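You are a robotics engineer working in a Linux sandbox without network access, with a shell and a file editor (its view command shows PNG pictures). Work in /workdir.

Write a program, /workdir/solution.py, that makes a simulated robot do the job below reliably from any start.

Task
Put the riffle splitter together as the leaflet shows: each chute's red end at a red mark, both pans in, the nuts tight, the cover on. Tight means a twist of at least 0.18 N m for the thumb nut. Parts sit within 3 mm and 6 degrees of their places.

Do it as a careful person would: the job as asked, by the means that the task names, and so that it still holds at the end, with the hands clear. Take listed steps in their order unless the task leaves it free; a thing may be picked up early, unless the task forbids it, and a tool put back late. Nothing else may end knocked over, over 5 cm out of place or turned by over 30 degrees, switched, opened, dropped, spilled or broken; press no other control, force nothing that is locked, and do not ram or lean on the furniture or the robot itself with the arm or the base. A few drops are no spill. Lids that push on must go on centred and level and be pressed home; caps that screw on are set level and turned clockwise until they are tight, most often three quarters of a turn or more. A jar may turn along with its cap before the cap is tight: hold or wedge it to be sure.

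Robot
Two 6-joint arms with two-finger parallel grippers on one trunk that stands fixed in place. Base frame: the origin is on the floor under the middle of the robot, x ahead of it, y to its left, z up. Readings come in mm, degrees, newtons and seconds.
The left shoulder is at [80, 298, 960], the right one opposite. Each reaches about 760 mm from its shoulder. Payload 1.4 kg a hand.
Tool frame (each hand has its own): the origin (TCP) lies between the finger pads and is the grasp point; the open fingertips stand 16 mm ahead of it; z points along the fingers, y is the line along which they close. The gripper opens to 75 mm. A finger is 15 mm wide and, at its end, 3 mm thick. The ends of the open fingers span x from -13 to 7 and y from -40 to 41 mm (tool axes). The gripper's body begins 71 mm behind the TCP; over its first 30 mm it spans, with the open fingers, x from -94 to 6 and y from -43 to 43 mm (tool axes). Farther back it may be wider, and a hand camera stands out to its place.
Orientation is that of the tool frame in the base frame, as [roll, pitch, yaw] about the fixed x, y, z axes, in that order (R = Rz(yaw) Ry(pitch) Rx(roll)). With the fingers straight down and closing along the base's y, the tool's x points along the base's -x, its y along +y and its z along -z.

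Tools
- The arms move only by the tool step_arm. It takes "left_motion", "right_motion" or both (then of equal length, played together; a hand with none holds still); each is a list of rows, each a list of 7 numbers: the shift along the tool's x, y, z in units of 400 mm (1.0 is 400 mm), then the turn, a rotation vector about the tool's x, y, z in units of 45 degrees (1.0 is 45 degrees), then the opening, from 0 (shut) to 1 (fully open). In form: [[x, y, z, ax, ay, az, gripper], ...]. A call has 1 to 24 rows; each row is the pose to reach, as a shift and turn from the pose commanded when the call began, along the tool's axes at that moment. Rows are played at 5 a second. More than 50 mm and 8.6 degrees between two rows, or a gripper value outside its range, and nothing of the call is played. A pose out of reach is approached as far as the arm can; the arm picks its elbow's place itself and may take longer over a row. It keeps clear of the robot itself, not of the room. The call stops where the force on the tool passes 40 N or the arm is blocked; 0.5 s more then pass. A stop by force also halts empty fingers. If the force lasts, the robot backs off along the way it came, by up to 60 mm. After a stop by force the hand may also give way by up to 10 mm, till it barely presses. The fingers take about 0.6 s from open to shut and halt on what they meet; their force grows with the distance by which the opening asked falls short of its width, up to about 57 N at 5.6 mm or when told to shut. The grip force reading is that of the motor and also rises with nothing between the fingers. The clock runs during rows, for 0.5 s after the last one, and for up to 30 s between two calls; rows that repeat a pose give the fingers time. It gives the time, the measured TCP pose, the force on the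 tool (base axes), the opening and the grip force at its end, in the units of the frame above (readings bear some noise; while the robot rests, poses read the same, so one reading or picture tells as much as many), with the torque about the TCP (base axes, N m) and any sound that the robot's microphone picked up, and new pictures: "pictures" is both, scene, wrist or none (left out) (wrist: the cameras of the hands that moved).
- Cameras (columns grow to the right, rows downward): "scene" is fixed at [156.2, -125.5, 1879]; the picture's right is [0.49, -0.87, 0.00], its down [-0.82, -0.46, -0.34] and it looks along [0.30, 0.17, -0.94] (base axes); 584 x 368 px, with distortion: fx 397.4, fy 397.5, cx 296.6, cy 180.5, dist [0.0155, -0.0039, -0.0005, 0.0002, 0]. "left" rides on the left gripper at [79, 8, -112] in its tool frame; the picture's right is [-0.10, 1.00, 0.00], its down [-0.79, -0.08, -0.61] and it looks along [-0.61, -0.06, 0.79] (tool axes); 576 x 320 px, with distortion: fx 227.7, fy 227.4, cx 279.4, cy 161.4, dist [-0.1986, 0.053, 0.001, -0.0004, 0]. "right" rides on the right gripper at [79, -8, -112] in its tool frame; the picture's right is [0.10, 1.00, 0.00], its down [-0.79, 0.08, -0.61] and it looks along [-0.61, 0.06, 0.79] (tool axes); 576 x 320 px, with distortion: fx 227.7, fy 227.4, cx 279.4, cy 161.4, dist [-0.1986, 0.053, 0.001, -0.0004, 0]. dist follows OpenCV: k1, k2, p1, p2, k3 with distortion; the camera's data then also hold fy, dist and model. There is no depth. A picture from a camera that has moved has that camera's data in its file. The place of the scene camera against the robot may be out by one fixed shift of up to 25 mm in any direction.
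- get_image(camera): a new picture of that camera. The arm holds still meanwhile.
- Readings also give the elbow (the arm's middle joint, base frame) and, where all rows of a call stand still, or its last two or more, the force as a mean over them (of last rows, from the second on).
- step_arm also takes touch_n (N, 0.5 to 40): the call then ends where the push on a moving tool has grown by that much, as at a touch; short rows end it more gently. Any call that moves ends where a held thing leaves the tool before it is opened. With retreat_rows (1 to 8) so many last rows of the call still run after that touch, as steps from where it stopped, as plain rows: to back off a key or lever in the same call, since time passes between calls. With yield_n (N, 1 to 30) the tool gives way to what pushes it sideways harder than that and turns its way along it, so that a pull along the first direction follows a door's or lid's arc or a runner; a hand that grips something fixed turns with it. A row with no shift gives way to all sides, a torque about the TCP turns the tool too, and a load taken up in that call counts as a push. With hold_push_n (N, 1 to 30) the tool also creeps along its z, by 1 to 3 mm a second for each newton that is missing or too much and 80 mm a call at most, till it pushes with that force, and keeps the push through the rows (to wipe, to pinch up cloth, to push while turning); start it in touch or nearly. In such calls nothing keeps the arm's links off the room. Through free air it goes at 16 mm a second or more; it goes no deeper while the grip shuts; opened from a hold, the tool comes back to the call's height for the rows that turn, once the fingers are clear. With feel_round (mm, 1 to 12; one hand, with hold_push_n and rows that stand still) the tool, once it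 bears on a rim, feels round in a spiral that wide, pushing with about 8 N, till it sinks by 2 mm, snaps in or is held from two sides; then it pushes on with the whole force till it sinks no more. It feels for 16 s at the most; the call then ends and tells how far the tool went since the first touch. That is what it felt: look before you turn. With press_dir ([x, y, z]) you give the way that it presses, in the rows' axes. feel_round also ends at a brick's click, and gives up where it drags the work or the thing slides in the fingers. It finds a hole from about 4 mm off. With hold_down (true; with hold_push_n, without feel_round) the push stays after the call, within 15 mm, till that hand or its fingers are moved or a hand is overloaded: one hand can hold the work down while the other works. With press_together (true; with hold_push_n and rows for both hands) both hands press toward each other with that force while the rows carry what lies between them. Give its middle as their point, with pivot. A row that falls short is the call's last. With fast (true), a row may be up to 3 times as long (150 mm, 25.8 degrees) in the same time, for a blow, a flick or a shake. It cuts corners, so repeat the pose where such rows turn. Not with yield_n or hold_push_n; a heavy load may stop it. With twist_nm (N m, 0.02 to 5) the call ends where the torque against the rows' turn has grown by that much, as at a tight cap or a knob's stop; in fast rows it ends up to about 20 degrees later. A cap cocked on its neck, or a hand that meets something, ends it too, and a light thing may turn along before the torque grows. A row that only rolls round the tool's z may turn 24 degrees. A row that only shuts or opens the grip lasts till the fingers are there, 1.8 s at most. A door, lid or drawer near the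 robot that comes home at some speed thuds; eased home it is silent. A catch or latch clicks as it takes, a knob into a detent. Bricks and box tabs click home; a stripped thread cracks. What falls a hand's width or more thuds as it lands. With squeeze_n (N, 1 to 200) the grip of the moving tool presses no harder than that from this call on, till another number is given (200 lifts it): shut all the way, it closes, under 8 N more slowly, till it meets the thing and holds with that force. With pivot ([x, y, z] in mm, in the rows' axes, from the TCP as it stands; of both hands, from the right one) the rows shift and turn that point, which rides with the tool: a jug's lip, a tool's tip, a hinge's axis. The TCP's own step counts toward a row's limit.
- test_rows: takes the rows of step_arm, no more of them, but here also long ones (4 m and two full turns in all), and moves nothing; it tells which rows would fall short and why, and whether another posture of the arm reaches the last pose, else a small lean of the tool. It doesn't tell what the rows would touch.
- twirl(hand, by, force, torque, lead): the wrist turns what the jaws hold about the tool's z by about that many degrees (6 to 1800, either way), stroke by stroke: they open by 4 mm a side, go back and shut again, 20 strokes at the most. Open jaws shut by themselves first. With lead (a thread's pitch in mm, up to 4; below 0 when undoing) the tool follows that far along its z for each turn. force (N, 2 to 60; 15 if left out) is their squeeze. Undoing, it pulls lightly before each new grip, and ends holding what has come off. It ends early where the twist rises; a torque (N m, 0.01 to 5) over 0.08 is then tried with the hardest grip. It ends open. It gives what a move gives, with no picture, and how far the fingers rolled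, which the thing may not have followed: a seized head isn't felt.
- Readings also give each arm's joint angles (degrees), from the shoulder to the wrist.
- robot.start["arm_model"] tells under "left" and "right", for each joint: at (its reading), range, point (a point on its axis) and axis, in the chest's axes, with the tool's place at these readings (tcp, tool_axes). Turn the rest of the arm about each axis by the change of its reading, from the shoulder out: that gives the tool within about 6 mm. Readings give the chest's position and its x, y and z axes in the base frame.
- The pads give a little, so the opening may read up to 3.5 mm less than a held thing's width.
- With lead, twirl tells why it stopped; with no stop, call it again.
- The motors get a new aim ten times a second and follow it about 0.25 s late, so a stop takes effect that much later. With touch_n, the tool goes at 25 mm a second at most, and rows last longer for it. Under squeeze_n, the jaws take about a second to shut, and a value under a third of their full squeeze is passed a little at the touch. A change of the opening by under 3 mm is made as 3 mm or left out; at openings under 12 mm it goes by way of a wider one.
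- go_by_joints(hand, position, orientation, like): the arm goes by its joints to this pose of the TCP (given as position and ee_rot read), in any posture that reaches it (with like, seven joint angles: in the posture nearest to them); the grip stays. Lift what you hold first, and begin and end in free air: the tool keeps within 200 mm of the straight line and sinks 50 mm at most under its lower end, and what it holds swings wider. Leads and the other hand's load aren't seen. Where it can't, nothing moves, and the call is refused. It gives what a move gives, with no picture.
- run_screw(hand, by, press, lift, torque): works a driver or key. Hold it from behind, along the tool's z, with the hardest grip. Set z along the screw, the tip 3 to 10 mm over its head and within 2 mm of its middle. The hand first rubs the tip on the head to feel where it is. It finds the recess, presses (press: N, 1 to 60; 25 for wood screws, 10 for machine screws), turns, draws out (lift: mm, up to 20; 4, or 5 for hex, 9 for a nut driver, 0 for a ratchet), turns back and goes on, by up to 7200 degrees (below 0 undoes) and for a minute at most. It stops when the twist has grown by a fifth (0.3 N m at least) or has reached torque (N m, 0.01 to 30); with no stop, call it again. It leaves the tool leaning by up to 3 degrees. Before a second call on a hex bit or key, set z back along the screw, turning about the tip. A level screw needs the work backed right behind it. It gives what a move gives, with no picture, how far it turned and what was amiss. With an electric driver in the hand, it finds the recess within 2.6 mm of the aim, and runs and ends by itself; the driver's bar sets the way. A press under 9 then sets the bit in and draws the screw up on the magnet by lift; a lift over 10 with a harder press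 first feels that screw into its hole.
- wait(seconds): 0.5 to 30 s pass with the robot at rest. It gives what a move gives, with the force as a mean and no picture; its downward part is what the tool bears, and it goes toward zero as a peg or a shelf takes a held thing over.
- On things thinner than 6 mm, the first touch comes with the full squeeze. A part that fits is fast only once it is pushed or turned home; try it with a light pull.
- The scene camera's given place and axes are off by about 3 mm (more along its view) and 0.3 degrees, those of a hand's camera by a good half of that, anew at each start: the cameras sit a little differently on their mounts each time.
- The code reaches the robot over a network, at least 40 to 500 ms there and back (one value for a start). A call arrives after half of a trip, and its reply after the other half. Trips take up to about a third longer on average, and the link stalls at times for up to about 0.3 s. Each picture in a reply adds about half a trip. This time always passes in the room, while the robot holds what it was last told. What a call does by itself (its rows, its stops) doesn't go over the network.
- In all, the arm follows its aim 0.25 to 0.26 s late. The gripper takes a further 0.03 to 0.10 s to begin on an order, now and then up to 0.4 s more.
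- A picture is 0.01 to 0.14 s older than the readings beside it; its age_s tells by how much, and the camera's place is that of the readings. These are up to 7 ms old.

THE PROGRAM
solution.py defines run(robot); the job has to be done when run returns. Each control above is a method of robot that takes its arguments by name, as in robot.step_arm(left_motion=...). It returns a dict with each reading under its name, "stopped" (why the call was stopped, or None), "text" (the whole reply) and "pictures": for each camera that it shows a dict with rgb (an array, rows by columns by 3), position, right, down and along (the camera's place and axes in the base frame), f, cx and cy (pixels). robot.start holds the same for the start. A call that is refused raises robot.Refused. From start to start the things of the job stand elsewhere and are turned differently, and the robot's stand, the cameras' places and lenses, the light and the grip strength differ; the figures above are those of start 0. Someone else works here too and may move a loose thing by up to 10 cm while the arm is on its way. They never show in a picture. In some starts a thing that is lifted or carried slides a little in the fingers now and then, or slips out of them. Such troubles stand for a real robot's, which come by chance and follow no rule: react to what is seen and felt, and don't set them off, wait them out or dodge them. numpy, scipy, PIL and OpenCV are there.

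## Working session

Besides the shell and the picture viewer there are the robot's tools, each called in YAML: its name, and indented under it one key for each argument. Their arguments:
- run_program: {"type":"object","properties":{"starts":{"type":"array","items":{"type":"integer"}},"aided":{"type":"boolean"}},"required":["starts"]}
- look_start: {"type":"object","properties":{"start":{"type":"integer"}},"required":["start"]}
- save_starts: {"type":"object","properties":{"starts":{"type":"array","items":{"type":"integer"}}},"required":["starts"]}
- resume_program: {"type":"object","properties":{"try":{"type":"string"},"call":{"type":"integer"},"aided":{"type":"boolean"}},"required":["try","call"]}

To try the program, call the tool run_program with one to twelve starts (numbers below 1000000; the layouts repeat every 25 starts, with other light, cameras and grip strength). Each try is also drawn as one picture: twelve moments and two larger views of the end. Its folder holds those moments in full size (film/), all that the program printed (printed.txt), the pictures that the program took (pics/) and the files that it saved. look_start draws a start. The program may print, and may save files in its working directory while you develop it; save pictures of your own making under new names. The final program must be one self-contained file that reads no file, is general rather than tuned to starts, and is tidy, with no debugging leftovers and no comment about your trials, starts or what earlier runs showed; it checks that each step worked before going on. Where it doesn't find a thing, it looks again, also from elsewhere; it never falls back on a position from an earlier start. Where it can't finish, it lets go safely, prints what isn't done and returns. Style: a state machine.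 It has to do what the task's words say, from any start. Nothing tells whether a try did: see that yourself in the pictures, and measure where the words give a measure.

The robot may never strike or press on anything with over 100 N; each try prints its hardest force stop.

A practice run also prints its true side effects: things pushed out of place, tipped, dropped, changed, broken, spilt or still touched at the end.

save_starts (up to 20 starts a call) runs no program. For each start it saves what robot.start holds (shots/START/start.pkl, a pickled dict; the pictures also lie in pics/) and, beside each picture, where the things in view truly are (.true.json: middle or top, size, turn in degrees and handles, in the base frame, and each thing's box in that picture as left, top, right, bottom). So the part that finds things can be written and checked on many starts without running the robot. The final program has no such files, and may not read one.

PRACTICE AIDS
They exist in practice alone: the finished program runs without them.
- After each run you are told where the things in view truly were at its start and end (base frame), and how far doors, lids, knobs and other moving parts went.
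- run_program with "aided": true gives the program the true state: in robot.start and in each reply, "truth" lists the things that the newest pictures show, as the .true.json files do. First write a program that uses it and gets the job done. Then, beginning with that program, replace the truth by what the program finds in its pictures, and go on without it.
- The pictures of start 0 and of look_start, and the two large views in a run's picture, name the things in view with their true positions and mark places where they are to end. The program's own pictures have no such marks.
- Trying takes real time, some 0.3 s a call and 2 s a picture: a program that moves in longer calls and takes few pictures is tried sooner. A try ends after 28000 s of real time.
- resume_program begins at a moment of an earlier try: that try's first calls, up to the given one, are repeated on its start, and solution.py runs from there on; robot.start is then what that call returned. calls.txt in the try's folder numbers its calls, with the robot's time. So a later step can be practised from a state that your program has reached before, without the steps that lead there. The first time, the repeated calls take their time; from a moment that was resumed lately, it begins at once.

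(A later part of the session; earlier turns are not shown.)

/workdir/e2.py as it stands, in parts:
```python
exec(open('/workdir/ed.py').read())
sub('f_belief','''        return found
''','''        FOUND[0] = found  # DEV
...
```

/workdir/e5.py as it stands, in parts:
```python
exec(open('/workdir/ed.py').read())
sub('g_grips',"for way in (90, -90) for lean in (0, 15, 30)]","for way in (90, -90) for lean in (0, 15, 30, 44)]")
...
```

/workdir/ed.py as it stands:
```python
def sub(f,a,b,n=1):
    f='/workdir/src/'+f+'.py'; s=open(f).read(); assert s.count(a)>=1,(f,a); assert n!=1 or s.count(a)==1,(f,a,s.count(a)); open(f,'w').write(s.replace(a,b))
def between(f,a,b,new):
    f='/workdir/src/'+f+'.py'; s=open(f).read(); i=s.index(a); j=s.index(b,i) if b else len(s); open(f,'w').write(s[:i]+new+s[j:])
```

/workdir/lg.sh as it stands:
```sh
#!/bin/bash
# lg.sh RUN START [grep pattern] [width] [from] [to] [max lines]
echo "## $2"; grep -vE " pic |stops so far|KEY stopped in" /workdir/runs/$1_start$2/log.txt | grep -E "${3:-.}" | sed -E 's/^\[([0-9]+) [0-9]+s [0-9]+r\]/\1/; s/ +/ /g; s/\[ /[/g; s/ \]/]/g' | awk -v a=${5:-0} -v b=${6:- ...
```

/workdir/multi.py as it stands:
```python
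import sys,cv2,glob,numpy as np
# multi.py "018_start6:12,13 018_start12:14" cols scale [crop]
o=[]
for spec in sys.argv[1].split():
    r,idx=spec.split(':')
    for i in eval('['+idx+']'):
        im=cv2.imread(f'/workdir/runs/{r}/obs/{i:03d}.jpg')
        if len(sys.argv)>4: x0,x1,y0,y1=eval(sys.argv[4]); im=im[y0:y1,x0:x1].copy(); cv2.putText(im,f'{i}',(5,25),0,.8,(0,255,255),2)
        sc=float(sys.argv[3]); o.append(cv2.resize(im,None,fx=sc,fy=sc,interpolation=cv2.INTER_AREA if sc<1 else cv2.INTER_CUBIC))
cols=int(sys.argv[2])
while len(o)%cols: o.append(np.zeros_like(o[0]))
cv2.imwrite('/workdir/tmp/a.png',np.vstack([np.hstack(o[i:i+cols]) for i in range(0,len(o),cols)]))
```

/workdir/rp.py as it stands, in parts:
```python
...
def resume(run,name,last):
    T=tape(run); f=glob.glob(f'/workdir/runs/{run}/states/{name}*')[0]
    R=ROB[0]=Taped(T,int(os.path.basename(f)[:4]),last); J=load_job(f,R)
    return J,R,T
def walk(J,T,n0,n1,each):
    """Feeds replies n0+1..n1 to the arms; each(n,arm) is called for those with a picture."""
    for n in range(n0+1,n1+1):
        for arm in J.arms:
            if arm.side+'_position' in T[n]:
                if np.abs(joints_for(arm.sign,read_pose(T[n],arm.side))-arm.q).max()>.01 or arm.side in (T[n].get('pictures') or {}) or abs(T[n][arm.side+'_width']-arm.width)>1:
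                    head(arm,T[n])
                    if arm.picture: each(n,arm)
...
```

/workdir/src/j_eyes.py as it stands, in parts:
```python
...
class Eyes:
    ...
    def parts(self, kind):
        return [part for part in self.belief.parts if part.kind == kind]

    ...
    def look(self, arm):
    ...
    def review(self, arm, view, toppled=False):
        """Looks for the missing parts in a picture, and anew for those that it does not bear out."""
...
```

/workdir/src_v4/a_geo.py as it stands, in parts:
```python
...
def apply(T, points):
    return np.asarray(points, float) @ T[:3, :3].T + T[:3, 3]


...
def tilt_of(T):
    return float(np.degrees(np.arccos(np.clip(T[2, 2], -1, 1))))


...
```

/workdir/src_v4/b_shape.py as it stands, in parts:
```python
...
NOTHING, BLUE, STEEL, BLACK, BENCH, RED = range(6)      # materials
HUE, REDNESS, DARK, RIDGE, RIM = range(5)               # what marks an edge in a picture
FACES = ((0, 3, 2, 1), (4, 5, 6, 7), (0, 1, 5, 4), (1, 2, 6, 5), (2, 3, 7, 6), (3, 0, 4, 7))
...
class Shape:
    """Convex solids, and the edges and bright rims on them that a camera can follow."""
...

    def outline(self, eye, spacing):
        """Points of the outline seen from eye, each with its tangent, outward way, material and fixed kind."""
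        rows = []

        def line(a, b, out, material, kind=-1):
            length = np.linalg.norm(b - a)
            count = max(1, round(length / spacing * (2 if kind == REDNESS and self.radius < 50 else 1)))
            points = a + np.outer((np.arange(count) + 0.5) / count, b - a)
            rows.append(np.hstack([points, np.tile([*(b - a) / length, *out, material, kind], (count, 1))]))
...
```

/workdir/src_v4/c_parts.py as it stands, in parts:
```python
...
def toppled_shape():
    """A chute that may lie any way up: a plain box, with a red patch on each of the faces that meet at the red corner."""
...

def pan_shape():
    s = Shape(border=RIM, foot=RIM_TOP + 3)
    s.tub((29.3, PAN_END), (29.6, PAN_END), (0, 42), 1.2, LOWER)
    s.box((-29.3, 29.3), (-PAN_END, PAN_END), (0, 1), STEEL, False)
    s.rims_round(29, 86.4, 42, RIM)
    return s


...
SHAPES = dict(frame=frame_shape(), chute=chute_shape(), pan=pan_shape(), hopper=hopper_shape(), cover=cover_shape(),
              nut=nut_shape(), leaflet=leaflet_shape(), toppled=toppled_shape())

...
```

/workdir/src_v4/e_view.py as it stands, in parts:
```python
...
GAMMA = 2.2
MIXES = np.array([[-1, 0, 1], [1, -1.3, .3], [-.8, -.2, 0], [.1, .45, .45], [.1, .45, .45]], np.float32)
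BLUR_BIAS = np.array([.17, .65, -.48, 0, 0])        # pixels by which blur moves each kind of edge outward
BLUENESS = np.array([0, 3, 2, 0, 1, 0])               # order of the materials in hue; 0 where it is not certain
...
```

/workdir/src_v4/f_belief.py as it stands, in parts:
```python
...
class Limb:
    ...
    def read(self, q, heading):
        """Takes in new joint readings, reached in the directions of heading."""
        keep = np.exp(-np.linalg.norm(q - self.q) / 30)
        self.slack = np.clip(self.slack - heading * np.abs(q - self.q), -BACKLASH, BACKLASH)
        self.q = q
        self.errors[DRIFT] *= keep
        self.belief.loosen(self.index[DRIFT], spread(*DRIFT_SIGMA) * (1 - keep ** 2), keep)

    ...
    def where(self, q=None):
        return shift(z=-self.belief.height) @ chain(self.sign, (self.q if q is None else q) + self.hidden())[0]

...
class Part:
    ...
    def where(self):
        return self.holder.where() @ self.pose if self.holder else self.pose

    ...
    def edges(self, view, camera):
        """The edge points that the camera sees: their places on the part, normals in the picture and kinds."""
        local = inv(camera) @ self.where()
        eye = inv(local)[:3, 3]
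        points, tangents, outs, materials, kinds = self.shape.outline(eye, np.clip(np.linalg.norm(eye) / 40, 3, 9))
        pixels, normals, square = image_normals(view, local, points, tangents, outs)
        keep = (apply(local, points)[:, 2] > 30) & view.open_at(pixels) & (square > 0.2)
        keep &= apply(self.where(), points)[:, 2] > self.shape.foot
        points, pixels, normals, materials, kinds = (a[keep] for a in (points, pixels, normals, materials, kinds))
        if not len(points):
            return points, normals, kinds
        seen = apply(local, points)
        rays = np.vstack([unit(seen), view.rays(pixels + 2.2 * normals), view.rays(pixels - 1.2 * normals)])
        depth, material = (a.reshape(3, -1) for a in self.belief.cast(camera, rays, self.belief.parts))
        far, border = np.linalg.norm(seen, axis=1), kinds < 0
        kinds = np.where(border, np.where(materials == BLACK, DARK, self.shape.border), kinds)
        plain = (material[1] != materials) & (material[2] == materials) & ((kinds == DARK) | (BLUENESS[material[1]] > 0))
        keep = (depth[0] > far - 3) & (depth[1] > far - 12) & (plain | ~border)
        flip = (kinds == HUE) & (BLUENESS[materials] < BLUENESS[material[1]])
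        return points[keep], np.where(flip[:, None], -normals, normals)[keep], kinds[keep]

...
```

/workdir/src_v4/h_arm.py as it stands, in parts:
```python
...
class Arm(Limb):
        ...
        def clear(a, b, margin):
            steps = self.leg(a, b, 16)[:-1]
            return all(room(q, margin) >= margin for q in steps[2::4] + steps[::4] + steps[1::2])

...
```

```bash
cd /workdir && cat src/g_grips.py src/i_plan.py
```

```text
# ---------------------------------------------------------------- ways to hold each part
# A grip is the tool's pose on the part, the width between the pads, the opening to come with, a cost, whether it will
# do for fitting the part or only for moving it about the bench, and by how much the fingers push it aside as they close.

Grip = namedtuple('Grip', 'pose width opening cost fitting aside', defaults=[0.0])
FINGERTIP = 16.0


def hold(tip, yaw, lean, roll=0.0):
    """Tool pose with the middle of the fingertips at tip; a lean points the fingers away from the camera."""
    return shift(*tip) @ rz(yaw) @ rx(roll) @ ry(-lean) @ DOWN @ shift(z=-FINGERTIP)


def both_ways(grips):
    return grips + [grip._replace(pose=rz(180) @ grip.pose) for grip in grips]


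def chute_grips():
    leans = (-45, -30, -15, 0, 10, 20, 30, 38, 45, 55)
    faces = [Grip(hold((x, 0, 36 + abs(lean) / 8), 0, lean), 14.5, opening, abs(lean - 10) / 30 + abs(x) / 15 + (opening < 30) / 2, True)
             for lean in leans for x in (0, -12) for opening in (34, 26)]
    ends = [Grip(hold((0, 0, 36 + abs(lean) / 8), 90, lean), 52, 68, 1 + abs(lean) / 30, False) for lean in leans]
    on_end = [Grip(shift(z=25) @ ry(way) @ hold((0, 0, 10 + lean / 8), 0, lean), 14.5, 34, 1 + lean / 40, False)
              for way in (90, -90) for lean in (0, 15, 30, 44)]
    on_side = [Grip(shift(z=25) @ rx(90) @ hold((0, 0, lean / 8 - 4), yaw, lean), 51.5, 68, 1 + lean / 40, False)
               for yaw in range(0, 360, 90) for lean in (0, 15, 30, 44)]
    side_to_upright = [Grip(hold((0, 2, 42), 90, lean), 52, 68, 1.5, False) for lean in (-46, -50)]
    return both_ways(faces + ends + on_end + on_side + side_to_upright)


def pan_grips():
    leans = (0, 8, 15, 22, 30, 38, 45, 52)
    ends = [Grip(hold((x, y, 24), 0, lean), 2, 22, lean / 60 + abs(x) / 30, True)
            for lean in leans for x in (-12, 0, 10, 16) for y in (86.4, -86.4)]
    sides = [Grip(hold((x, y, 24), 90, lean), 2, 22, 0.5 + lean / 60 + abs(y) / 100, False)
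             for lean in leans for x in (29, -29) for y in (-60, -30, 0, 30, 60)]
    return both_ways(ends + sides)


def hopper_grips():
    return both_ways([Grip(hold((x, y, 24), 0, lean), 2, 22, abs(lean - 10) / 40 + abs(x) / 30, True)
                      for lean in (0, 10, 18, 26, 34) for x in (0, -12) for y in (93.1, -93.1)])


def round_hold(low, yaw, lean):
    """Tool pose on an upright knob, with the fingertips down to the height low."""
    return rz(yaw) @ hold((lean / 10, 0, low + lean / 8), 0, lean)


def round_grips(low, width):
    return [Grip(round_hold(low, yaw, lean), width, width + 18, abs(lean - 10) / 40, True)
            for lean in (0, 10, 20, 28, 35, 41, 46, 50) for yaw in range(0, 360, 15)]


def nut_grips():
    """Besides the plain ones, grips that fetch a nut from the end of the reach or from beside something."""
    return round_grips(4, 26) + [
        Grip(hold((lean / 10, 0, 4 + lean / 8 + abs(roll) / 14), yaw, lean, roll) @ shift(y=aside), 26, 35 + 2 * abs(aside),
             1.5 + (roll / 8) ** 2 + abs(aside) / 10, False, aside)
        for lean in (30, 38, 43, 47, 50) for yaw in range(-24, 25, 6) for roll in (-14, -7, 0, 7, 14) for aside in (-7, 0, 7)]


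GRIPS = dict(chute=chute_grips(), pan=pan_grips(), hopper=hopper_grips(), nut=nut_grips(), cover=round_grips(18, 25))


# ---------------------------------------------------------------- choosing the next move
# A seat is a place on the frame; poses are the ways in which a part may lie in it. A move takes a part
# with one arm and grip to a goal: one of a seat's poses, or (with no seat) a place on the bench from
# which it can be taken anew. A pan may be set down short of its seat by along, and is then pushed home.


class Seat:
    def __init__(self, name, kind, poses):
        self.name, self.kind, self.poses = name, kind, poses


Move = namedtuple('Move', 'cost part arm grip seat goal along')
Push = namedtuple('Push', 'cost arm tip place tools')    # the fingertips' leading edge, its goal on the frame, the tool's way
HOVER = 36.0
PAN_BACK, PAN_SHORT = 10.0, 78.0
PUSH_OPENING = 6.0
RELEASE = 14.0        # by which the fingers open to let go of a fitted part


def leaflet_steps(far_first):
    """The seats in the leaflet's order; those of one step may be filled in any order."""
    chutes = [[Seat('chute %d' % (i + 1), 'chute', [flat(0, SLOT_PITCH * (4.5 - i), SLOT_FLOOR, 180 * (i % 2))])
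               for i in range(first, 10, 2)] for first in ((0, 1) if far_first else (1, 0))]
    pans = [Seat(name, 'pan', [flat(k * BAY_X, 0, PLATE_TOP, yaw) for yaw in (0, 180)]) for name, k in (('far pan', 1), ('near pan', -1))]
    nuts = [Seat(name, 'nut', [flat(0, k * STUD_Y, NUT_LOOSE, yaw) for yaw in range(0, 360, 15)])
            for name, k in (('left nut', 1), ('right nut', -1))]
    hopper, cover = (Seat(kind, kind, [flat(0, 0, z, yaw) for yaw in (0, 180)]) for kind, z in (('hopper', SHELF_TOP), ('cover', COVER_SEAT)))
    return [pans[:1], pans[1:], *chutes, [hopper], nuts[:1], nuts[1:], [cover]]


def grip_end(goal, grip):
    """1 if the hand is at the left end of a part that lies at goal on the frame, else -1."""
    return 1 if (goal @ grip.pose)[1, 3] > goal[1, 3] else -1


def pan_slope(along):
    """The slope of a pan with its front in the bay and its bottom on the bay's end rim."""
    return np.degrees((RIM_TOP - PLATE_TOP) / (PAN_END + 89 - along)) if along > 2 else 0.0


def pan_pose(goal, end, x=0.0, rear=0.0, y=0.0, z=0.0, slope=0.0, roll=0.0):
    """A pan off goal: its front x outward, y back and z up; its rear end outward by rear and up by slope; its inner side down by roll."""
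    side, front = np.sign(goal[0, 3]), goal[:3, 3] - end * PAN_END * EY
    yaw = np.degrees(side * end * (x - rear) / (2 * PAN_END))
    return shift(*front) @ shift(side * x, end * y, z) @ rz(yaw) @ rx(end * slope) @ ry(-side * roll) @ shift(*-front) @ goal


def way_in(kind, goal, end, along):
    """Poses on the frame that a part passes on its way to goal; it is let go in the last one."""
    if kind == 'chute':
        return [shift(3, goal[1, 3], 126) @ ry(-10) @ shift(0, -goal[1, 3], -SLOT_FLOOR + 5) @ goal, shift(z=14) @ goal]
    if kind == 'pan':
        back = max(along, PAN_BACK)
        return [pan_pose(goal, end, *station) for station in
                ((10, 10, back, 30, 8), (2, 3, back, 0, 8, 3), (0, 0, along, 0, pan_slope(along)))]
    return [shift(z=HOVER) @ goal, goal]


def strain(room, least):
    """The cost of leaving the joints this little room; infinite below least."""
    return np.where(room < least, np.inf, np.clip(9 - room, 0, None) ** 2 / 18)


def from_above(tools):
    return (tools[..., 2, 2] < -0.55) & (np.abs(tools[..., 2, 1]) < 0.4)


def usable(grip, rest):
    """Whether a grip comes from above, and keeps the hand off the bench, when its part rests there in this way."""
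    return from_above(rest @ grip.pose) and clearance(hand_pieces(1, rest @ grip.pose, grip.opening)[2:], [], 5) > 4


class Planner:
    """Finds the cheapest move that brings a loose part to, or nearer to, one of some seats."""

    def __init__(self, arms, frame, bench, failures, lenient=False):
        self.arms, self.frame, self.bench, self.failures = arms, frame, bench, failures
        self.belief, self.known = frame.belief, {}
        self.grips = {kind: grips + [arm.grip._replace(pose=inv(arm.load().pose)) for arm in arms if arm.load() and arm.load().kind == kind]
                      for kind, grips in GRIPS.items()}
        self.movable = [part for part in self.belief.parts if lenient and part.holder is None and part is not frame]

    def squeeze(self, arm, tool, opening, part, fingers=True):
        """The cost of how near the hand comes to things other than part; infinite if too near to one that has to stay."""
        key = (arm, (tool * 100).round().astype(int).tobytes(), opening, part)
            pieces = hand_pieces(arm.sign, tool, opening)
            fixed = [(other.shape, other.where()) for other in self.belief.parts if other is not part and other not in self.movable]
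            body = clearance(pieces[2:], self.belief.walls + fixed, 16)
            tips = clearance(pieces[:2], self.belief.walls + fixed, 7) if fingers and body > 4 else 7
            self.known[key] = (np.inf if body < 4 or tips < 1.5 else
                               (16 - body) ** 2 / 50 + (7 - tips) ** 2 / 15 + 3 * len(self.in_the_way(pieces, part)))

    def in_the_way(self, pieces, part):
        return [other for other in self.movable if other is not part and clearance(pieces, [(other.shape, other.where())], 4) < 4]

    def reach_costs(self, arm, poses, grips):
        """Costs, as far as the joints go, of each grip on a part at each of these poses."""
        tools = poses[:, None] @ np.array([grip.pose for grip in grips])
        room = np.minimum(arm.room(tools), arm.room(shift(z=HOVER) @ tools) + 1)
        return strain(room * from_above(tools), 2) + [grip.cost for grip in grips]

    def room_cost(self, arm, part, pose, grip):
        return sum(self.squeeze(arm, shift(z=z) @ pose @ grip.pose, grip.opening, part) / share for z, share in ((0, 1), (HOVER, 3)))

    def takes(self, part):
        """Ways (cost, arm, index of the grip) in which the joints could take a part, cheapest first."""
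        grips = GRIPS[part.kind]
        if part.holder in self.arms:
            return [(0.0, part.holder, len(grips))]
        costs = [(cost + self.failures[part, arm, id(grip)] + 0.3 * self.failures[part], arm, i) for arm in self.arms
                 for i, (grip, cost) in enumerate(zip(grips, self.reach_costs(arm, part.where()[None], grips)[0])) if cost < np.inf]
        return sorted(costs, key=lambda way: way[0])

    def take_cost(self, arm, part, grip):
        return 0.0 if part.holder is arm else self.room_cost(arm, part, part.where(), grip)

    def fits(self, seats):
        """Moves without a part, by arm and index of the grip, in which the joints could fill these seats."""
        kind, found = seats[0].kind, defaultdict(list)
        for seat, along in product(seats, (0.0, PAN_SHORT) if kind == 'pan' else (0.0,)):
            for goal, arm, end in product(seat.poses, self.arms, (1, -1)):
                chosen = [(i, grip) for i, grip in enumerate(self.grips[kind]) if grip.fitting and grip_end(goal, grip) == end]
                if not chosen or kind == 'hopper' and end != arm.sign:          # the other hand has to watch the hopper's far end
                    continue
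                poses = self.frame.where() @ np.array(way_in(kind, goal, end, along))
                costs = strain(arm.room(poses[:, None] @ np.array([grip.pose for _, grip in chosen])).min(0), 3)
                for (i, grip), cost in zip(chosen, costs + along / 50 + 0.3 * self.failures[seat.name]):
                    if cost < np.inf:
                        found[arm, i].append(Move(cost, None, arm, grip, seat, goal, along))
        return {key: sorted(moves, key=lambda move: move.cost) for key, moves in found.items()}

    def fit_cost(self, move, part):
        end = grip_end(move.goal, move.grip)
        cost = max(self.squeeze(move.arm, self.frame.where() @ pose @ move.grip.pose, move.grip.width + RELEASE, part, part.kind != 'chute')
                   for pose in way_in(part.kind, move.goal, end, move.along)[1:])
        if move.along and cost < np.inf:
            push = self.pushes(part, move.goal, end, move.along)
            cost += push.cost / 4 if push else np.inf
        return cost

    def pushes(self, pan, goal, end, along):
        """The best way to push a pan home, by the outside of its rear wall or the inside of its front wall, or None."""
        key = (pan, goal[0, 3], end, along)
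            walls = ([(end * PAN_END, roll, 33) for roll in (30, 40, 50, 60)]
                     + [(end * (5 - PAN_END), roll, 38) for roll in (-10, 0, 10)])
            ways = []
            for arm, yaw, lean, (y, roll, z), x in product(self.arms, range(-30, 31, 10), range(0, 33, 8), walls, (0, 9)):
                tool = hold((0, 0, 0), end * yaw, lean, -end * roll)
                tips = apply(tool, corners_of((-8, 6.5), (-6, 6), (FINGERTIP,)))
                lead = tips[end * tips[:, 1] < (end * tips[:, 1]).min() + 1].mean(0)
                place = shift(goal[0, 3] + x * np.sign(goal[0, 3]), y, z)
                poses = np.array([self.frame.where() @ place @ shift(*(end * back * EY - lead)) @ tool for back in (-6, 20, along + 12)])
                cost = strain(arm.room(poses).min(), 3) + abs(yaw) / 60 + x / 20
                ways += [Push(cost, arm, inv(tool) @ shift(*lead), place, poses)] * bool(cost < np.inf)
            ways = [way._replace(cost=way.cost + max(self.squeeze(way.arm, pose, PUSH_OPENING, pan) for pose in way.tools)) for way in ways]
            self.known[key] = min((way for way in ways if way.cost < np.inf), key=lambda way: way.cost, default=None)

    def direct(self, parts, fits):
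        sure = [part for part in parts if part.shape is not SHAPES['toppled']]
        options = sorted(((cost + move.cost, part, move) for part in sure for cost, arm, i in self.takes(part)
                          for move in fits.get((arm, i), ())), key=lambda option: option[0])
        best = None
        for cost, part, move in options:
            if best and cost > best.cost:
                break
            cost += self.take_cost(move.arm, part, move.grip)
            cost += self.fit_cost(move, part) if cost < np.inf else 0
            if cost < (best.cost if best else np.inf):
                best = move._replace(cost=cost, part=part)
        return best

    def spots(self, part, others, rest):
        """Poses on the bench, turned like rest but for the yaw, with free room round them; and their costs."""
        x, y = self.bench.half
        places = apply(self.bench.pose, corners_of(np.arange(30 - x, x, 28), np.arange(30 - y, y, 35), (0,)))
        near = np.min([shape.distance(apply(inv(pose), places + 4 * EZ)) for shape, pose in others], axis=0)
        places = places[near > part.shape.high[:2].min() + 16]
        yaws = (0,) if part.kind == 'nut' else range(0, 360, 20)
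        poses = np.array([flat(*place, yaw) @ rest for place in places for yaw in yaws])
        corners = corners_of(*zip(part.shape.low, part.shape.high))
        edge = self.bench.inside(corners @ poses[:, :3, :3].transpose(0, 2, 1) + poses[:, None, :3, 3]).min(1)
        way = sum(np.linalg.norm(poses[:, :2, 3] - other.where()[:2, 3], axis=1) for other in (part, self.frame))
        keep = edge > 14
        return poses[keep], (way / 400 + np.clip(45 - edge, 0, None) / 20)[keep]

    def staged(self, part, fits, keep_out=(), rest=SAME):
        """A move to a place on the bench from which one of fits can take the part; with no fits, from which it can be set upright."""
        grips = self.grips[part.kind]
        others = [*self.belief.walls, *keep_out] + [(other.shape, other.where()) for other in self.belief.parts if other is not part]
        firsts = [(cost + self.take_cost(arm, part, grips[i]), arm, i) for cost, arm, i in self.takes(part)]
        if fits:
            seconds = [(min((move.cost + self.fit_cost(move, part) for move in moves[:8]), default=np.inf), *key)
                       for key, moves in fits.items()]
        else:
            seconds = firsts if rest is SAME else [(0.0, arm, i) for arm in self.arms for i, grip in enumerate(grips)
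                                                   if usable(grip, SAME) and usable(grip, rest)]
        poses, costs = self.spots(part, others, rest)
        tables = []
        for ways in (firsts, seconds):
            ways = [way for way in ways if way[0] < np.inf]
            if not ways or not len(poses):
                return None
            tables.append((ways, np.hstack([cost + self.reach_costs(arm, poses, grips[i:i + 1]) for cost, arm, i in ways])))
        costs = costs + sum(table.min(1) for _, table in tables)
        best = None
        for n in np.argsort(costs)[:400]:
            if costs[n] >= (best.cost - 0.5 if best else np.inf):
                break
            room = clearance([(part.shape, shift(z=26) @ poses[n])], [(s, shift(z=26) @ T) for s, T in others], 26)
            if room < 13:
                continue
            chosen = [min(((table[n, k] - table[n].min() + self.room_cost(ways[k][1], part, poses[n], grips[ways[k][2]]), k)
                           for k in np.argsort(table[n])[:8] if table[n, k] < np.inf)) for ways, table in tables]
            cost = costs[n] + (26 - room) / 10 + chosen[0][0] + chosen[1][0]
            if cost < (best.cost if best else np.inf):
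                _, arm, i = tables[0][0][chosen[0][1]]
                best = Move(cost, part, arm, grips[i], None, poses[n], 0.0)
        return best

    def put_away(self, part):
        """A move that sets a held part down in a free place, or else where it was taken."""
        return self.staged(part, None) or Move(0.0, part, part.holder, self.grips[part.kind][-1], None, part.source, 0.0)

    def toward_upright(self, part):
        """A move that stands a toppled part up anywhere, or else lays it where that can be done."""
        rest = shift(*apply(part.where(), part.shape.middle) * (-1, -1, 0)) @ part.where()
        return self.staged(part, None) or self.staged(part, None, rest=rest)

    def choose(self, seats, parts):
        fits = self.fits(seats)
        best = self.direct(parts, fits)
        if not fits or best and best.cost < 5:
            return best
        parts = sorted(parts, key=lambda part: min((way[0] for way in self.takes(part)), default=np.inf))
        move = next(filter(None, (self.staged(part, fits) for part in parts)), None)
        return move if move and not (best and best.cost < move.cost + 1.5) else best

    def clearing(self, seats, parts):
        """A move that takes a loose part out of the way of one that brings a part to these seats."""
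        lenient = Planner(self.arms, self.frame, self.bench, self.failures, lenient=True)
        move = lenient.choose(seats, parts)
        if not move:
            return None
        poses, end = [move.part.where(), shift(z=HOVER) @ move.part.where()], grip_end(move.goal, move.grip)
        poses += list(self.frame.where() @ way_in(move.part.kind, move.goal, end, move.along)) if move.seat else [move.goal]
        hand = [piece for pose in poses for piece in hand_pieces(move.arm.sign, pose @ move.grip.pose, move.grip.opening)]
        if move.along:
            push = lenient.pushes(move.part, move.goal, end, move.along)
            hand += [piece for tool in push.tools for piece in hand_pieces(push.arm.sign, tool, PUSH_OPENING)]
        return next(filter(None, (self.staged(part, None, hand) for part in lenient.in_the_way(hand, move.part))), None)

    def next_move(self, seats, spare):
        """The next move toward filling one of seats; an empty spare seat may serve to pass a part from arm to arm."""
        held = [arm.load() for arm in self.arms if arm.load()]
        if held:
            hopeful = held[0].kind == seats[0].kind and self.failures['since the take'] < 3
            return hopeful and self.choose(seats, held) or self.put_away(held[0])
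        parts = [part for part in self.belief.parts if part.kind == seats[0].kind and part.seat in (None, *spare)]
        loose = [part for part in parts if not part.seat]
        toppled = (self.toward_upright(part) for part in loose if tilt_of(part.where()) > 45 and TOPPLED[part.kind])
        return (self.choose(seats, parts) or next(filter(None, toppled), None) or self.clearing(seats, parts)
                or (self.choose(spare, loose) if spare and loose == parts else None))
```

```bash
cd /workdir && cp -r src src_v5 && cat > e6.py <<'EOF'
exec(open('/workdir/ed.py').read())
sub('b_shape',"HUE, REDNESS, DARK, RIDGE, RIM = range(5)               # what marks an edge in a picture","HUE, REDNESS, DARK, RIDGE, RIM, BRIGHT = range(6)       # what marks an edge in a picture")
sub('b_shape','''    def outline(self, eye, spacing):''','''    def sheet(self, corners, face):
        """A face that is brighter than what lies round it."""
        corners = np.array(corners, float)
        self.rims += [(a, b, a + b - 2 * corners.mean(0), face, BRIGHT) for a, b in zip(corners, np.roll(corners, 1, 0))]

    def outline(self, eye, spacing):''')
sub('e_view',"[.1, .45, .45], [.1, .45, .45]], np.float32)","*3 * [[.1, .45, .45]]], np.float32)")
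sub('e_view',"np.array([.17, .65, -.48, 0, 0])     ","np.array([.17, .65, -.48, 0, 0, .3]) ")
sub('c_parts','''def pan_shape():''','''def flat_shape():
    """The edges of a chute that lies on its side, of which only the upper face stands out."""
    s = Shape()
    for k in (1, -1):
        s.sheet([(x, k * 7.3, z) for x, z in ((-25.5, -.5), (25.5, -.5), (25.5, 50.5), (-25.5, 50.5))], k * EY)
    return s


def pan_shape():''')
sub('c_parts',"toppled=toppled_shape())","toppled=toppled_shape(), flat=flat_shape())")
sub('f_belief',"        points, tangents, outs, materials, kinds = self.shape.outline(eye,","        shape = SHAPES['flat'] if self.kind == 'chute' and abs(self.where()[2, 1]) > 0.95 else self.shape\n        points, tangents, outs, materials, kinds = shape.outline(eye,")
EOF
python e6.py && cat > t65.py <<'EOF'
exec(open('/workdir/rp.py').read())
import sys
cases=[('025_start402','0066_SEARCH',76),('025_start406','0062_SEARCH',72),('025_start400','0064_SEARCH',66),('025_start400','0127_SEARCH',137),('025_start404','0068_SEARCH',70),('025_start407','0067_SEARCH',69)]
for run,name,n in cases[int(sys.argv[1]):int(sys.argv[2])]:
    try: J,R,T=resume(run,name,0)
    except IndexError: print('no state',run,name,os.listdir(f'/workdir/runs/{run}/states')); continue
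    print('#',run)
    tries=[]
    def note(*a):
        if a[0]=='try': tries.append(a)
        elif a[0] in('found','GONE','doubt'):
            if a[0]=='found': print('   ',[ (t[2],t[3],t[4],t[6].round(1),t[7]) for t in tries if np.linalg.norm(t[2]-a[2])<8][-1:])
            print('  ',*a)
    base=list(J.belief.parts)
    def each(k,arm):
        v=J.look(arm); J.review(arm,v,toppled=True)
        t=T[k].get('truth'); t=t['things'] if isinstance(t,dict) else t
        print(k,len(tries),'true',[(x['centre'],x['yaw']) for x in t if KIND.get(x['name'])=='chute' and x['tilt']>20],'mine',[(apply(p.pose,p.shape.middle).round(),round(tilt_of(p.pose)),p.shown,round(p.match,2)) for p in J.parts('chute') if p not in base])
        tries.clear()
        J.belief.parts=[p for p in J.belief.parts if p in base]
    walk(J,T,int(name[:4]),n,each)
EOF
(python t65.py 0 1 > tmp/o1 2>&1 & python t65.py 1 2 > tmp/o2 2>&1; wait); cat tmp/o1 tmp/o2 | cut -c1-200
```

```text
# 025_start402
    [(array([406., 345.,   7.]), 32, 1.0, array([3.]), 90)]
   found chute [406. 345.   8.] 19 91
67 1 true [([420.0, 313.0, 747.0], 147.0)] mine [(array([413., 321.,   7.]), 91, 32, 1.0)]
68 22 true [([420.0, 313.0, 747.0], 147.0)] mine []
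69 13 true [([420.0, 313.0, 747.0], 147.0)] mine []
70 2 true [([420.0, 313.0, 747.0], 147.0)] mine []
71 8 true [([420.0, 313.0, 747.0], 147.0)] mine []
    [(array([404., 346.,   7.]), 24, 1.0, array([3.]), 90)]
   found chute [405. 345.   8.] 19 91
72 1 true [([420.0, 313.0, 747.0], 147.0)] mine [(array([413., 321.,   7.]), 91, 24, 1.0)]
73 0 true [([420.0, 313.0, 747.0], 147.0)] mine []
74 2 true [([420.0, 313.0, 747.0], 147.0)] mine []
    [(array([406., 345.,   7.]), 28, 1.0, array([3.]), 90)]
   found chute [406. 345.   7.] 18 90
75 1 true [([420.0, 313.0, 747.0], 147.0)] mine [(array([413., 321.,   7.]), 90, 28, 1.0)]
76 5 true [([420.0, 313.0, 747.0], 147.0)] mine []
# 025_start406
    [(array([385., 229.,   7.]), 32, 1.0, array([3.]), 90)]
   found chute [384. 228.   7.] 2 91
    [(array([374., 176.,   7.]), 32, 1.0, array([3.]), 90)]
   found chute [373. 176.   8.] 1 92
   doubt chute [375.45 179.68] 47 0.0425531914893617 0.5
   GONE
   doubt chute [405.17 279.  ] 44 0.2727272727272727 1.0
   doubt chute [475.04 242.66] 19 0.15789473684210525 1.0
63 19 true [([375.0, 142.0, 747.0], 148.0), ([387.0, 194.0, 747.0], -148.0)] mine [(array([384., 203.,   7.]), 91, 32, 1.0), (array([373., 151.,   7.]), 92, 32, 1.0)]
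    [(array([374., 176.,   7.]), 28, 1.0, array([3.]), 90)]
   found chute [374. 176.   8.] 2 92
    [(array([385., 228.,   7.]), 32, 1.0, array([3.]), 90)]
   found chute [384. 228.   8.] 2 92
64 2 true [([375.0, 142.0, 747.0], 148.0), ([387.0, 194.0, 747.0], -148.0)] mine [(array([374., 150.,   7.]), 92, 28, 1.0), (array([384., 203.,   7.]), 92, 32, 1.0)]
    [(array([373., 177.,   7.]), 30, 0.93, array([3.]), 90)]
   found chute [373. 176.   7.] 1 90
    [(array([360., 205.,   7.]), 32, 1.0, array([3.]), 90)]
   found chute [359. 204.   6.] 87 88
65 2 true [([375.0, 142.0, 747.0], 148.0), ([387.0, 194.0, 747.0], -148.0)] mine [(array([373., 151.,   7.]), 90, 30, 0.93), (array([384., 203.,   7.]), 88, 32, 1.0)]
66 10 true [([375.0, 142.0, 747.0], 148.0), ([387.0, 194.0, 747.0], -148.0)] mine []
67 0 true [([375.0, 142.0, 747.0], 148.0), ([387.0, 194.0, 747.0], -148.0)] mine []
68 6 true [([375.0, 142.0, 747.0], 148.0), ([387.0, 194.0, 747.0], -148.0)] mine []
    [(array([372., 177.,   7.]), 24, 1.0, array([3.]), 90)]
   found chute [373. 177.   8.] 1 92
    [(array([383., 231.,   7.]), 28, 1.0, array([3.]), 90)]
   found chute [383. 229.   8.] 1 92
69 2 true [([375.0, 142.0, 747.0], 148.0), ([387.0, 194.0, 747.0], -148.0)] mine [(array([373., 152.,   8.]), 92, 24, 1.0), (array([383., 204.,   8.]), 92, 28, 1.0)]
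70 4 true [([375.0, 142.0, 747.0], 148.0), ([387.0, 194.0, 747.0], -148.0)] mine []
71 17 true [([375.0, 142.0, 747.0], 148.0), ([387.0, 194.0, 747.0], -148.0)] mine []
72 21 true [([375.0, 142.0, 747.0], 148.0), ([387.0, 194.0, 747.0], -148.0)] mine []
```

```bash
cd /workdir && for r in 023_start203 023_start206 024_start311; do echo $r $(ls runs/$r/states | grep SEARCH | tr '\n' ' '); done; grep -hE " pic " runs/024_start311/log.txt | awk '$1>="[119" && $1<="[124"{print $1,$5,$6}' | head -8 | tr '\n' ';'; grep -hE " pic " runs/023_start203/log.txt | awk '{print $1,$5,$6}' | sed -n 15,22p | tr '\n' ';';  grep -hE " pic " runs/023_start206/log.txt | awk '{print $1,$5,$6}' | sed -n 15,22p | tr '\n' ';'; grep -hE "examined" runs/02[345]*/log.txt | cut -c1-120
```

```text
023_start203 0028_SEARCH.pkl
023_start206 0031_SEARCH.pkl
024_start311 0119_SEARCH.pkl
[12 8 look_at;[119 60 confirm;[120 61 look_at;[121 62 confirm;[122 63 confirm;[123 64 confirm;[124 65 confirm;[23 15 look_at_load;[29 16 look_at;[30 17 confirm;[32 18 take;[34 19 look_at_load;[36 20 look_at_load;[40 21 confirm;[42 22 confirm;[26 15 look_at_load;[32 16 look_at;[33 17 confirm;[34 18 confirm;[35 19 confirm;[37 20 take;[40 21 look_at_load;[42 22 look_at_load;[123 433s 865r]   examined [ 2.2  0.  -1.  -1.5] 1 [3.   3.47 2.07]
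[126 449s 895r]   examined [ 3.2 -1.5 -1.5  0. ] 2 [2.97 3.39 2.52]
[62 209s 373r]   examined [ 0.2 -1.  -1.5 -1. ] 90 []
[121 387s 725r]   examined [ 2.2  0.  -1.5 -1.5] 0 [3.04 2.04]
[124 402s 749r]   examined [ 3.2 -1.5  0.  -1.5] 0 [2.62 1.89 1.93]
[162 533s 960r]   examined [ 3.2 -0.5 -0.5 -1.5] 0 [1.63 1.71 1.95]
[165 547s 977r]   examined [ 3.2 -1.5  0.  -1.5] 0 [2.57 1.85 1.79]
[215 685s 1175r]   examined [ 3.2 -1.5  0.  -1.5] 1 [2.41 1.81 1.8 ]
[226 720s 1218r]   examined [ 2.2  0.  -1.  -1.5] 1 [0.25 0.04 0.13]
[237 750s 1256r]   examined [ 3.2 -1.5  0.  -1. ] 1 [2.31 1.71 1.69]
[287 897s 1459r]   examined [ 3.2 -1.5 -0.5 -0.5] 1 [0.21 0.24 0.12]
[302 953s 1530r]   examined [ 3.2 -0.5  0.  -1.5] 0 [1.94 2.14 2.03]
[241 740s 1379r]   examined [ 2.2  0.  -1.  -1.5] 0 [2.4  2.25 2.01]
[63 208s 403r]   examined [ 3.2 -1.5  0.  -1. ] 1 [2.26 1.76 2.53]
[140 412s 837r]   examined [ 3.2  0.  -1.5 -1.5] 0 [3.12 3.59]
[173 507s 1007r]   examined [ 2.2  0.  -1.  -1.5] 0 [3.   2.58 1.59]
[176 521s 1024r]   examined [ 3.2  0.  -1.5 -1.5] 0 [3.24 3.17 3.22]
[134 436s 825r]   examined [ 3.2 -1.   0.  -1.5] 0 [2.05 2.03 2.31]
[68 190s 256r]   examined [ 3.2 -1.5 -0.5  0. ] 89 []
[84 238s 316r]   examined [ 3.2 -0.5 -0.5 -1.5] 89 []
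[99 292s 371r]   examined [ 3.2 -1.   0.  -1. ] 0 [1.45 1.6  0.14]
[140 435s 548r]   examined [ 3.2 -1.5 -0.5 -0.5] 88 []
[143 449s 564r]   examined [ 3.2 -1.5  0.  -1. ] 3 [0.3  0.12 0.04]
[146 463s 579r]   examined [ 0.  -1.5 -1.5 -0.3] 88 []
[162 523s 658r]   examined [ 3.2 -1.   0.  -1.5] 1 [0.16 0.06 0.05]
[178 580s 732r]   examined [ 3.2 -0.5  0.  -1.5] 0 [3.02 3.21 2.67]
[194 634s 806r]   examined [ 3.2 -1.   0.  -1.5] 1 [2.6  3.02 3.72]
[197 648s 827r]   examined [ 3.2 -1.5  0.  -1.5] 1 [3.72 4.06 2.12]
[212 697s 910r]   examined [ 2.2  0.  -1.  -1.5] 88 []
[227 744s 993r]   examined [ 2.2 -0.5 -0.5 -1.5] 88 []
[68 199s 278r]   examined [ 2.2  0.  -1.5 -1.5] 0 [3.8  2.61 2.58]
[101 289s 384r]   examined [ 2.2  0.  -1.5 -1.5] 0 [3.69 2.33 2.61]
[117 339s 436r]   examined [ 3.2 -1.   0.  -1. ] 1 [3.01 2.41 2.39]
[131 446s 557r]   examined [ 3.2 -1.5  0.  -1. ] 1 [2.8  2.42 3.07]
[72 215s 288r]   examined [ 3.2 -1.5  0.  -1.5] 1 [2.23 1.96 2.22]
[75 230s 306r]   examined [ 0.2 -1.  -1.5 -0.5] 88 []
[91 285s 370r]   examined [ 3.2 -0.5 -0.5 -1.5] 89 []
[107 346s 436r]   examined [ 3.2 -0.5  0.  -1. ] 0 [0.22 0.25]
[126 411s 519r]   examined [ 3.2 -1.   0.  -1.5] 1 [2.61 2.99 2.54]
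[161 513s 642r]   examined [ 2.2  0.  -1.5 -1.5] 0 [4.07 2.59 2.57]
[70 207s 272r]   examined [ 3.2  0.  -0.5 -1.5] 1 [1.95 2.56 2.69]
[107 315s 377r]   examined [ 3.2 -0.5 -0.5 -1.5] 0 [1.98 2.43 2.14]
[117 390s 524r]   examined [ 3.2 -1.   0.  -1.5] 0 [2.44 3.34 2.1 ]
[71 204s 274r]   examined [ 3.  -0.3  0.  -1. ] 89 []
[85 256s 330r]   examined [ 3.2 -0.5 -0.5 -1.5] 88 []
[102 314s 386r]   examined [ 3.2 -1.5  0.  -1. ] 0 [1.86 1.71]
[138 411s 499r]   examined [ 3.2 -1.5  0.  -1. ] 1 [2.46 1.8  1.66]
[68 193s 273r]   examined [ 3.2 -0.5 -0.5 -1.5] 1 [1.88 2.36 2.77]
[111 312s 414r]   examined [ 2.2  0.  -1.  -1.5] 1 [2.87 3.15 3.28]
```

```bash
cd /workdir && python multi.py "023_start203:16 023_start206:16 024_start311:61 025_start402:42" 2 0.7; ./lg.sh 025 400 "==|LOST|found|TROUBLE|exam|UPRI|RESULT|down" 150 84 230 70 | grep -v "== CHOOSE"
```

```text
## 400
84 examined [3.2 -0.5 -0.5 -1.5] 89 []
84 UPRIGHT (np.float64(8.7), 0)
84 == TAKE
89 == SET_DOWN
93 down [-2.5 -2.1 -3.4 0.4 1.2 -0.5]
95 == EXAMINE
99 examined [3.2 -1. 0. -1.] 0 [1.45 1.6 0.14]
106 LOST pan [546.45 307.67 28.9]
107 == SEARCH
108 found pan [546. 307. 0.] -1 0
108 RESULT pan h 30 from [547. 306.] true [([546.0, 311.0, 761.0], -91.0, 0)] mine [(array([546., 307., 21.]), 0, 0.89)] missing []
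116 LOST nut [550.31 -446.79 31.66]
117 == SEARCH
118 found nut [551. -446. -0.] 0 0
118 RESULT nut h 33 from [551. -447.] true [([672.0, -215.0, 748.0], 116.0, 0)] mine [(array([551., -446., 8.]), 0, 1.0)] missing []
126 LOST chute [377.42 285.81 86.67]
127 == SEARCH
128 found chute [373. 279. 7.] 164 90
137 found chute [405. 490. 25.] 42 89
137 found chute [403. 397. 8.] -15 90
137 == EXAMINE
140 examined [3.2 -1.5 -0.5 -0.5] 88 []
140 == EXAMINE
143 examined [3.2 -1.5 0. -1.] 3 [0.3 0.12 0.04]
143 == EXAMINE
146 examined [0. -1.5 -1.5 -0.3] 88 []
146 RESULT chute h 87 from [378. 285.] true [([384.0, 307.0, 747.0], -54.0, 90)] mine [(array([381., 303., 8.]), 88, 0.59)] missing []
146 UPRIGHT (np.float64(10.6), 0)
146 == TAKE
151 == SET_DOWN
156 down [-1.4 1.4 -1.3 0.7 0.6 1.1]
158 == EXAMINE
162 examined [3.2 -1. 0. -1.5] 1 [0.16 0.06 0.05]
162 UPRIGHT (np.float64(7.3), 0)
162 == TAKE
169 == SET_DOWN
173 down [-3.6 -0.1 -1. -0. 0.7 0.3]
175 == EXAMINE
178 examined [3.2 -0.5 0. -1.5] 0 [3.02 3.21 2.67]
178 UPRIGHT (np.float64(9.7), 0)
178 == TAKE
184 == SET_DOWN
188 down [-2.7 -0.5 -0.1 0. 0.8 0.4]
190 == EXAMINE
192 found chute [476. 280. 0.] -180 0
194 examined [3.2 -1. 0. -1.5] 1 [2.6 3.02 3.72]
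194 == EXAMINE
197 examined [3.2 -1.5 0. -1.5] 1 [3.72 4.06 2.12]
197 UPRIGHT (np.float64(11.5), 88)
197 == TAKE
202 == SET_DOWN
206 down [-1.6 -0.9 -4.9 0. -0.6 1.]
208 == EXAMINE
```

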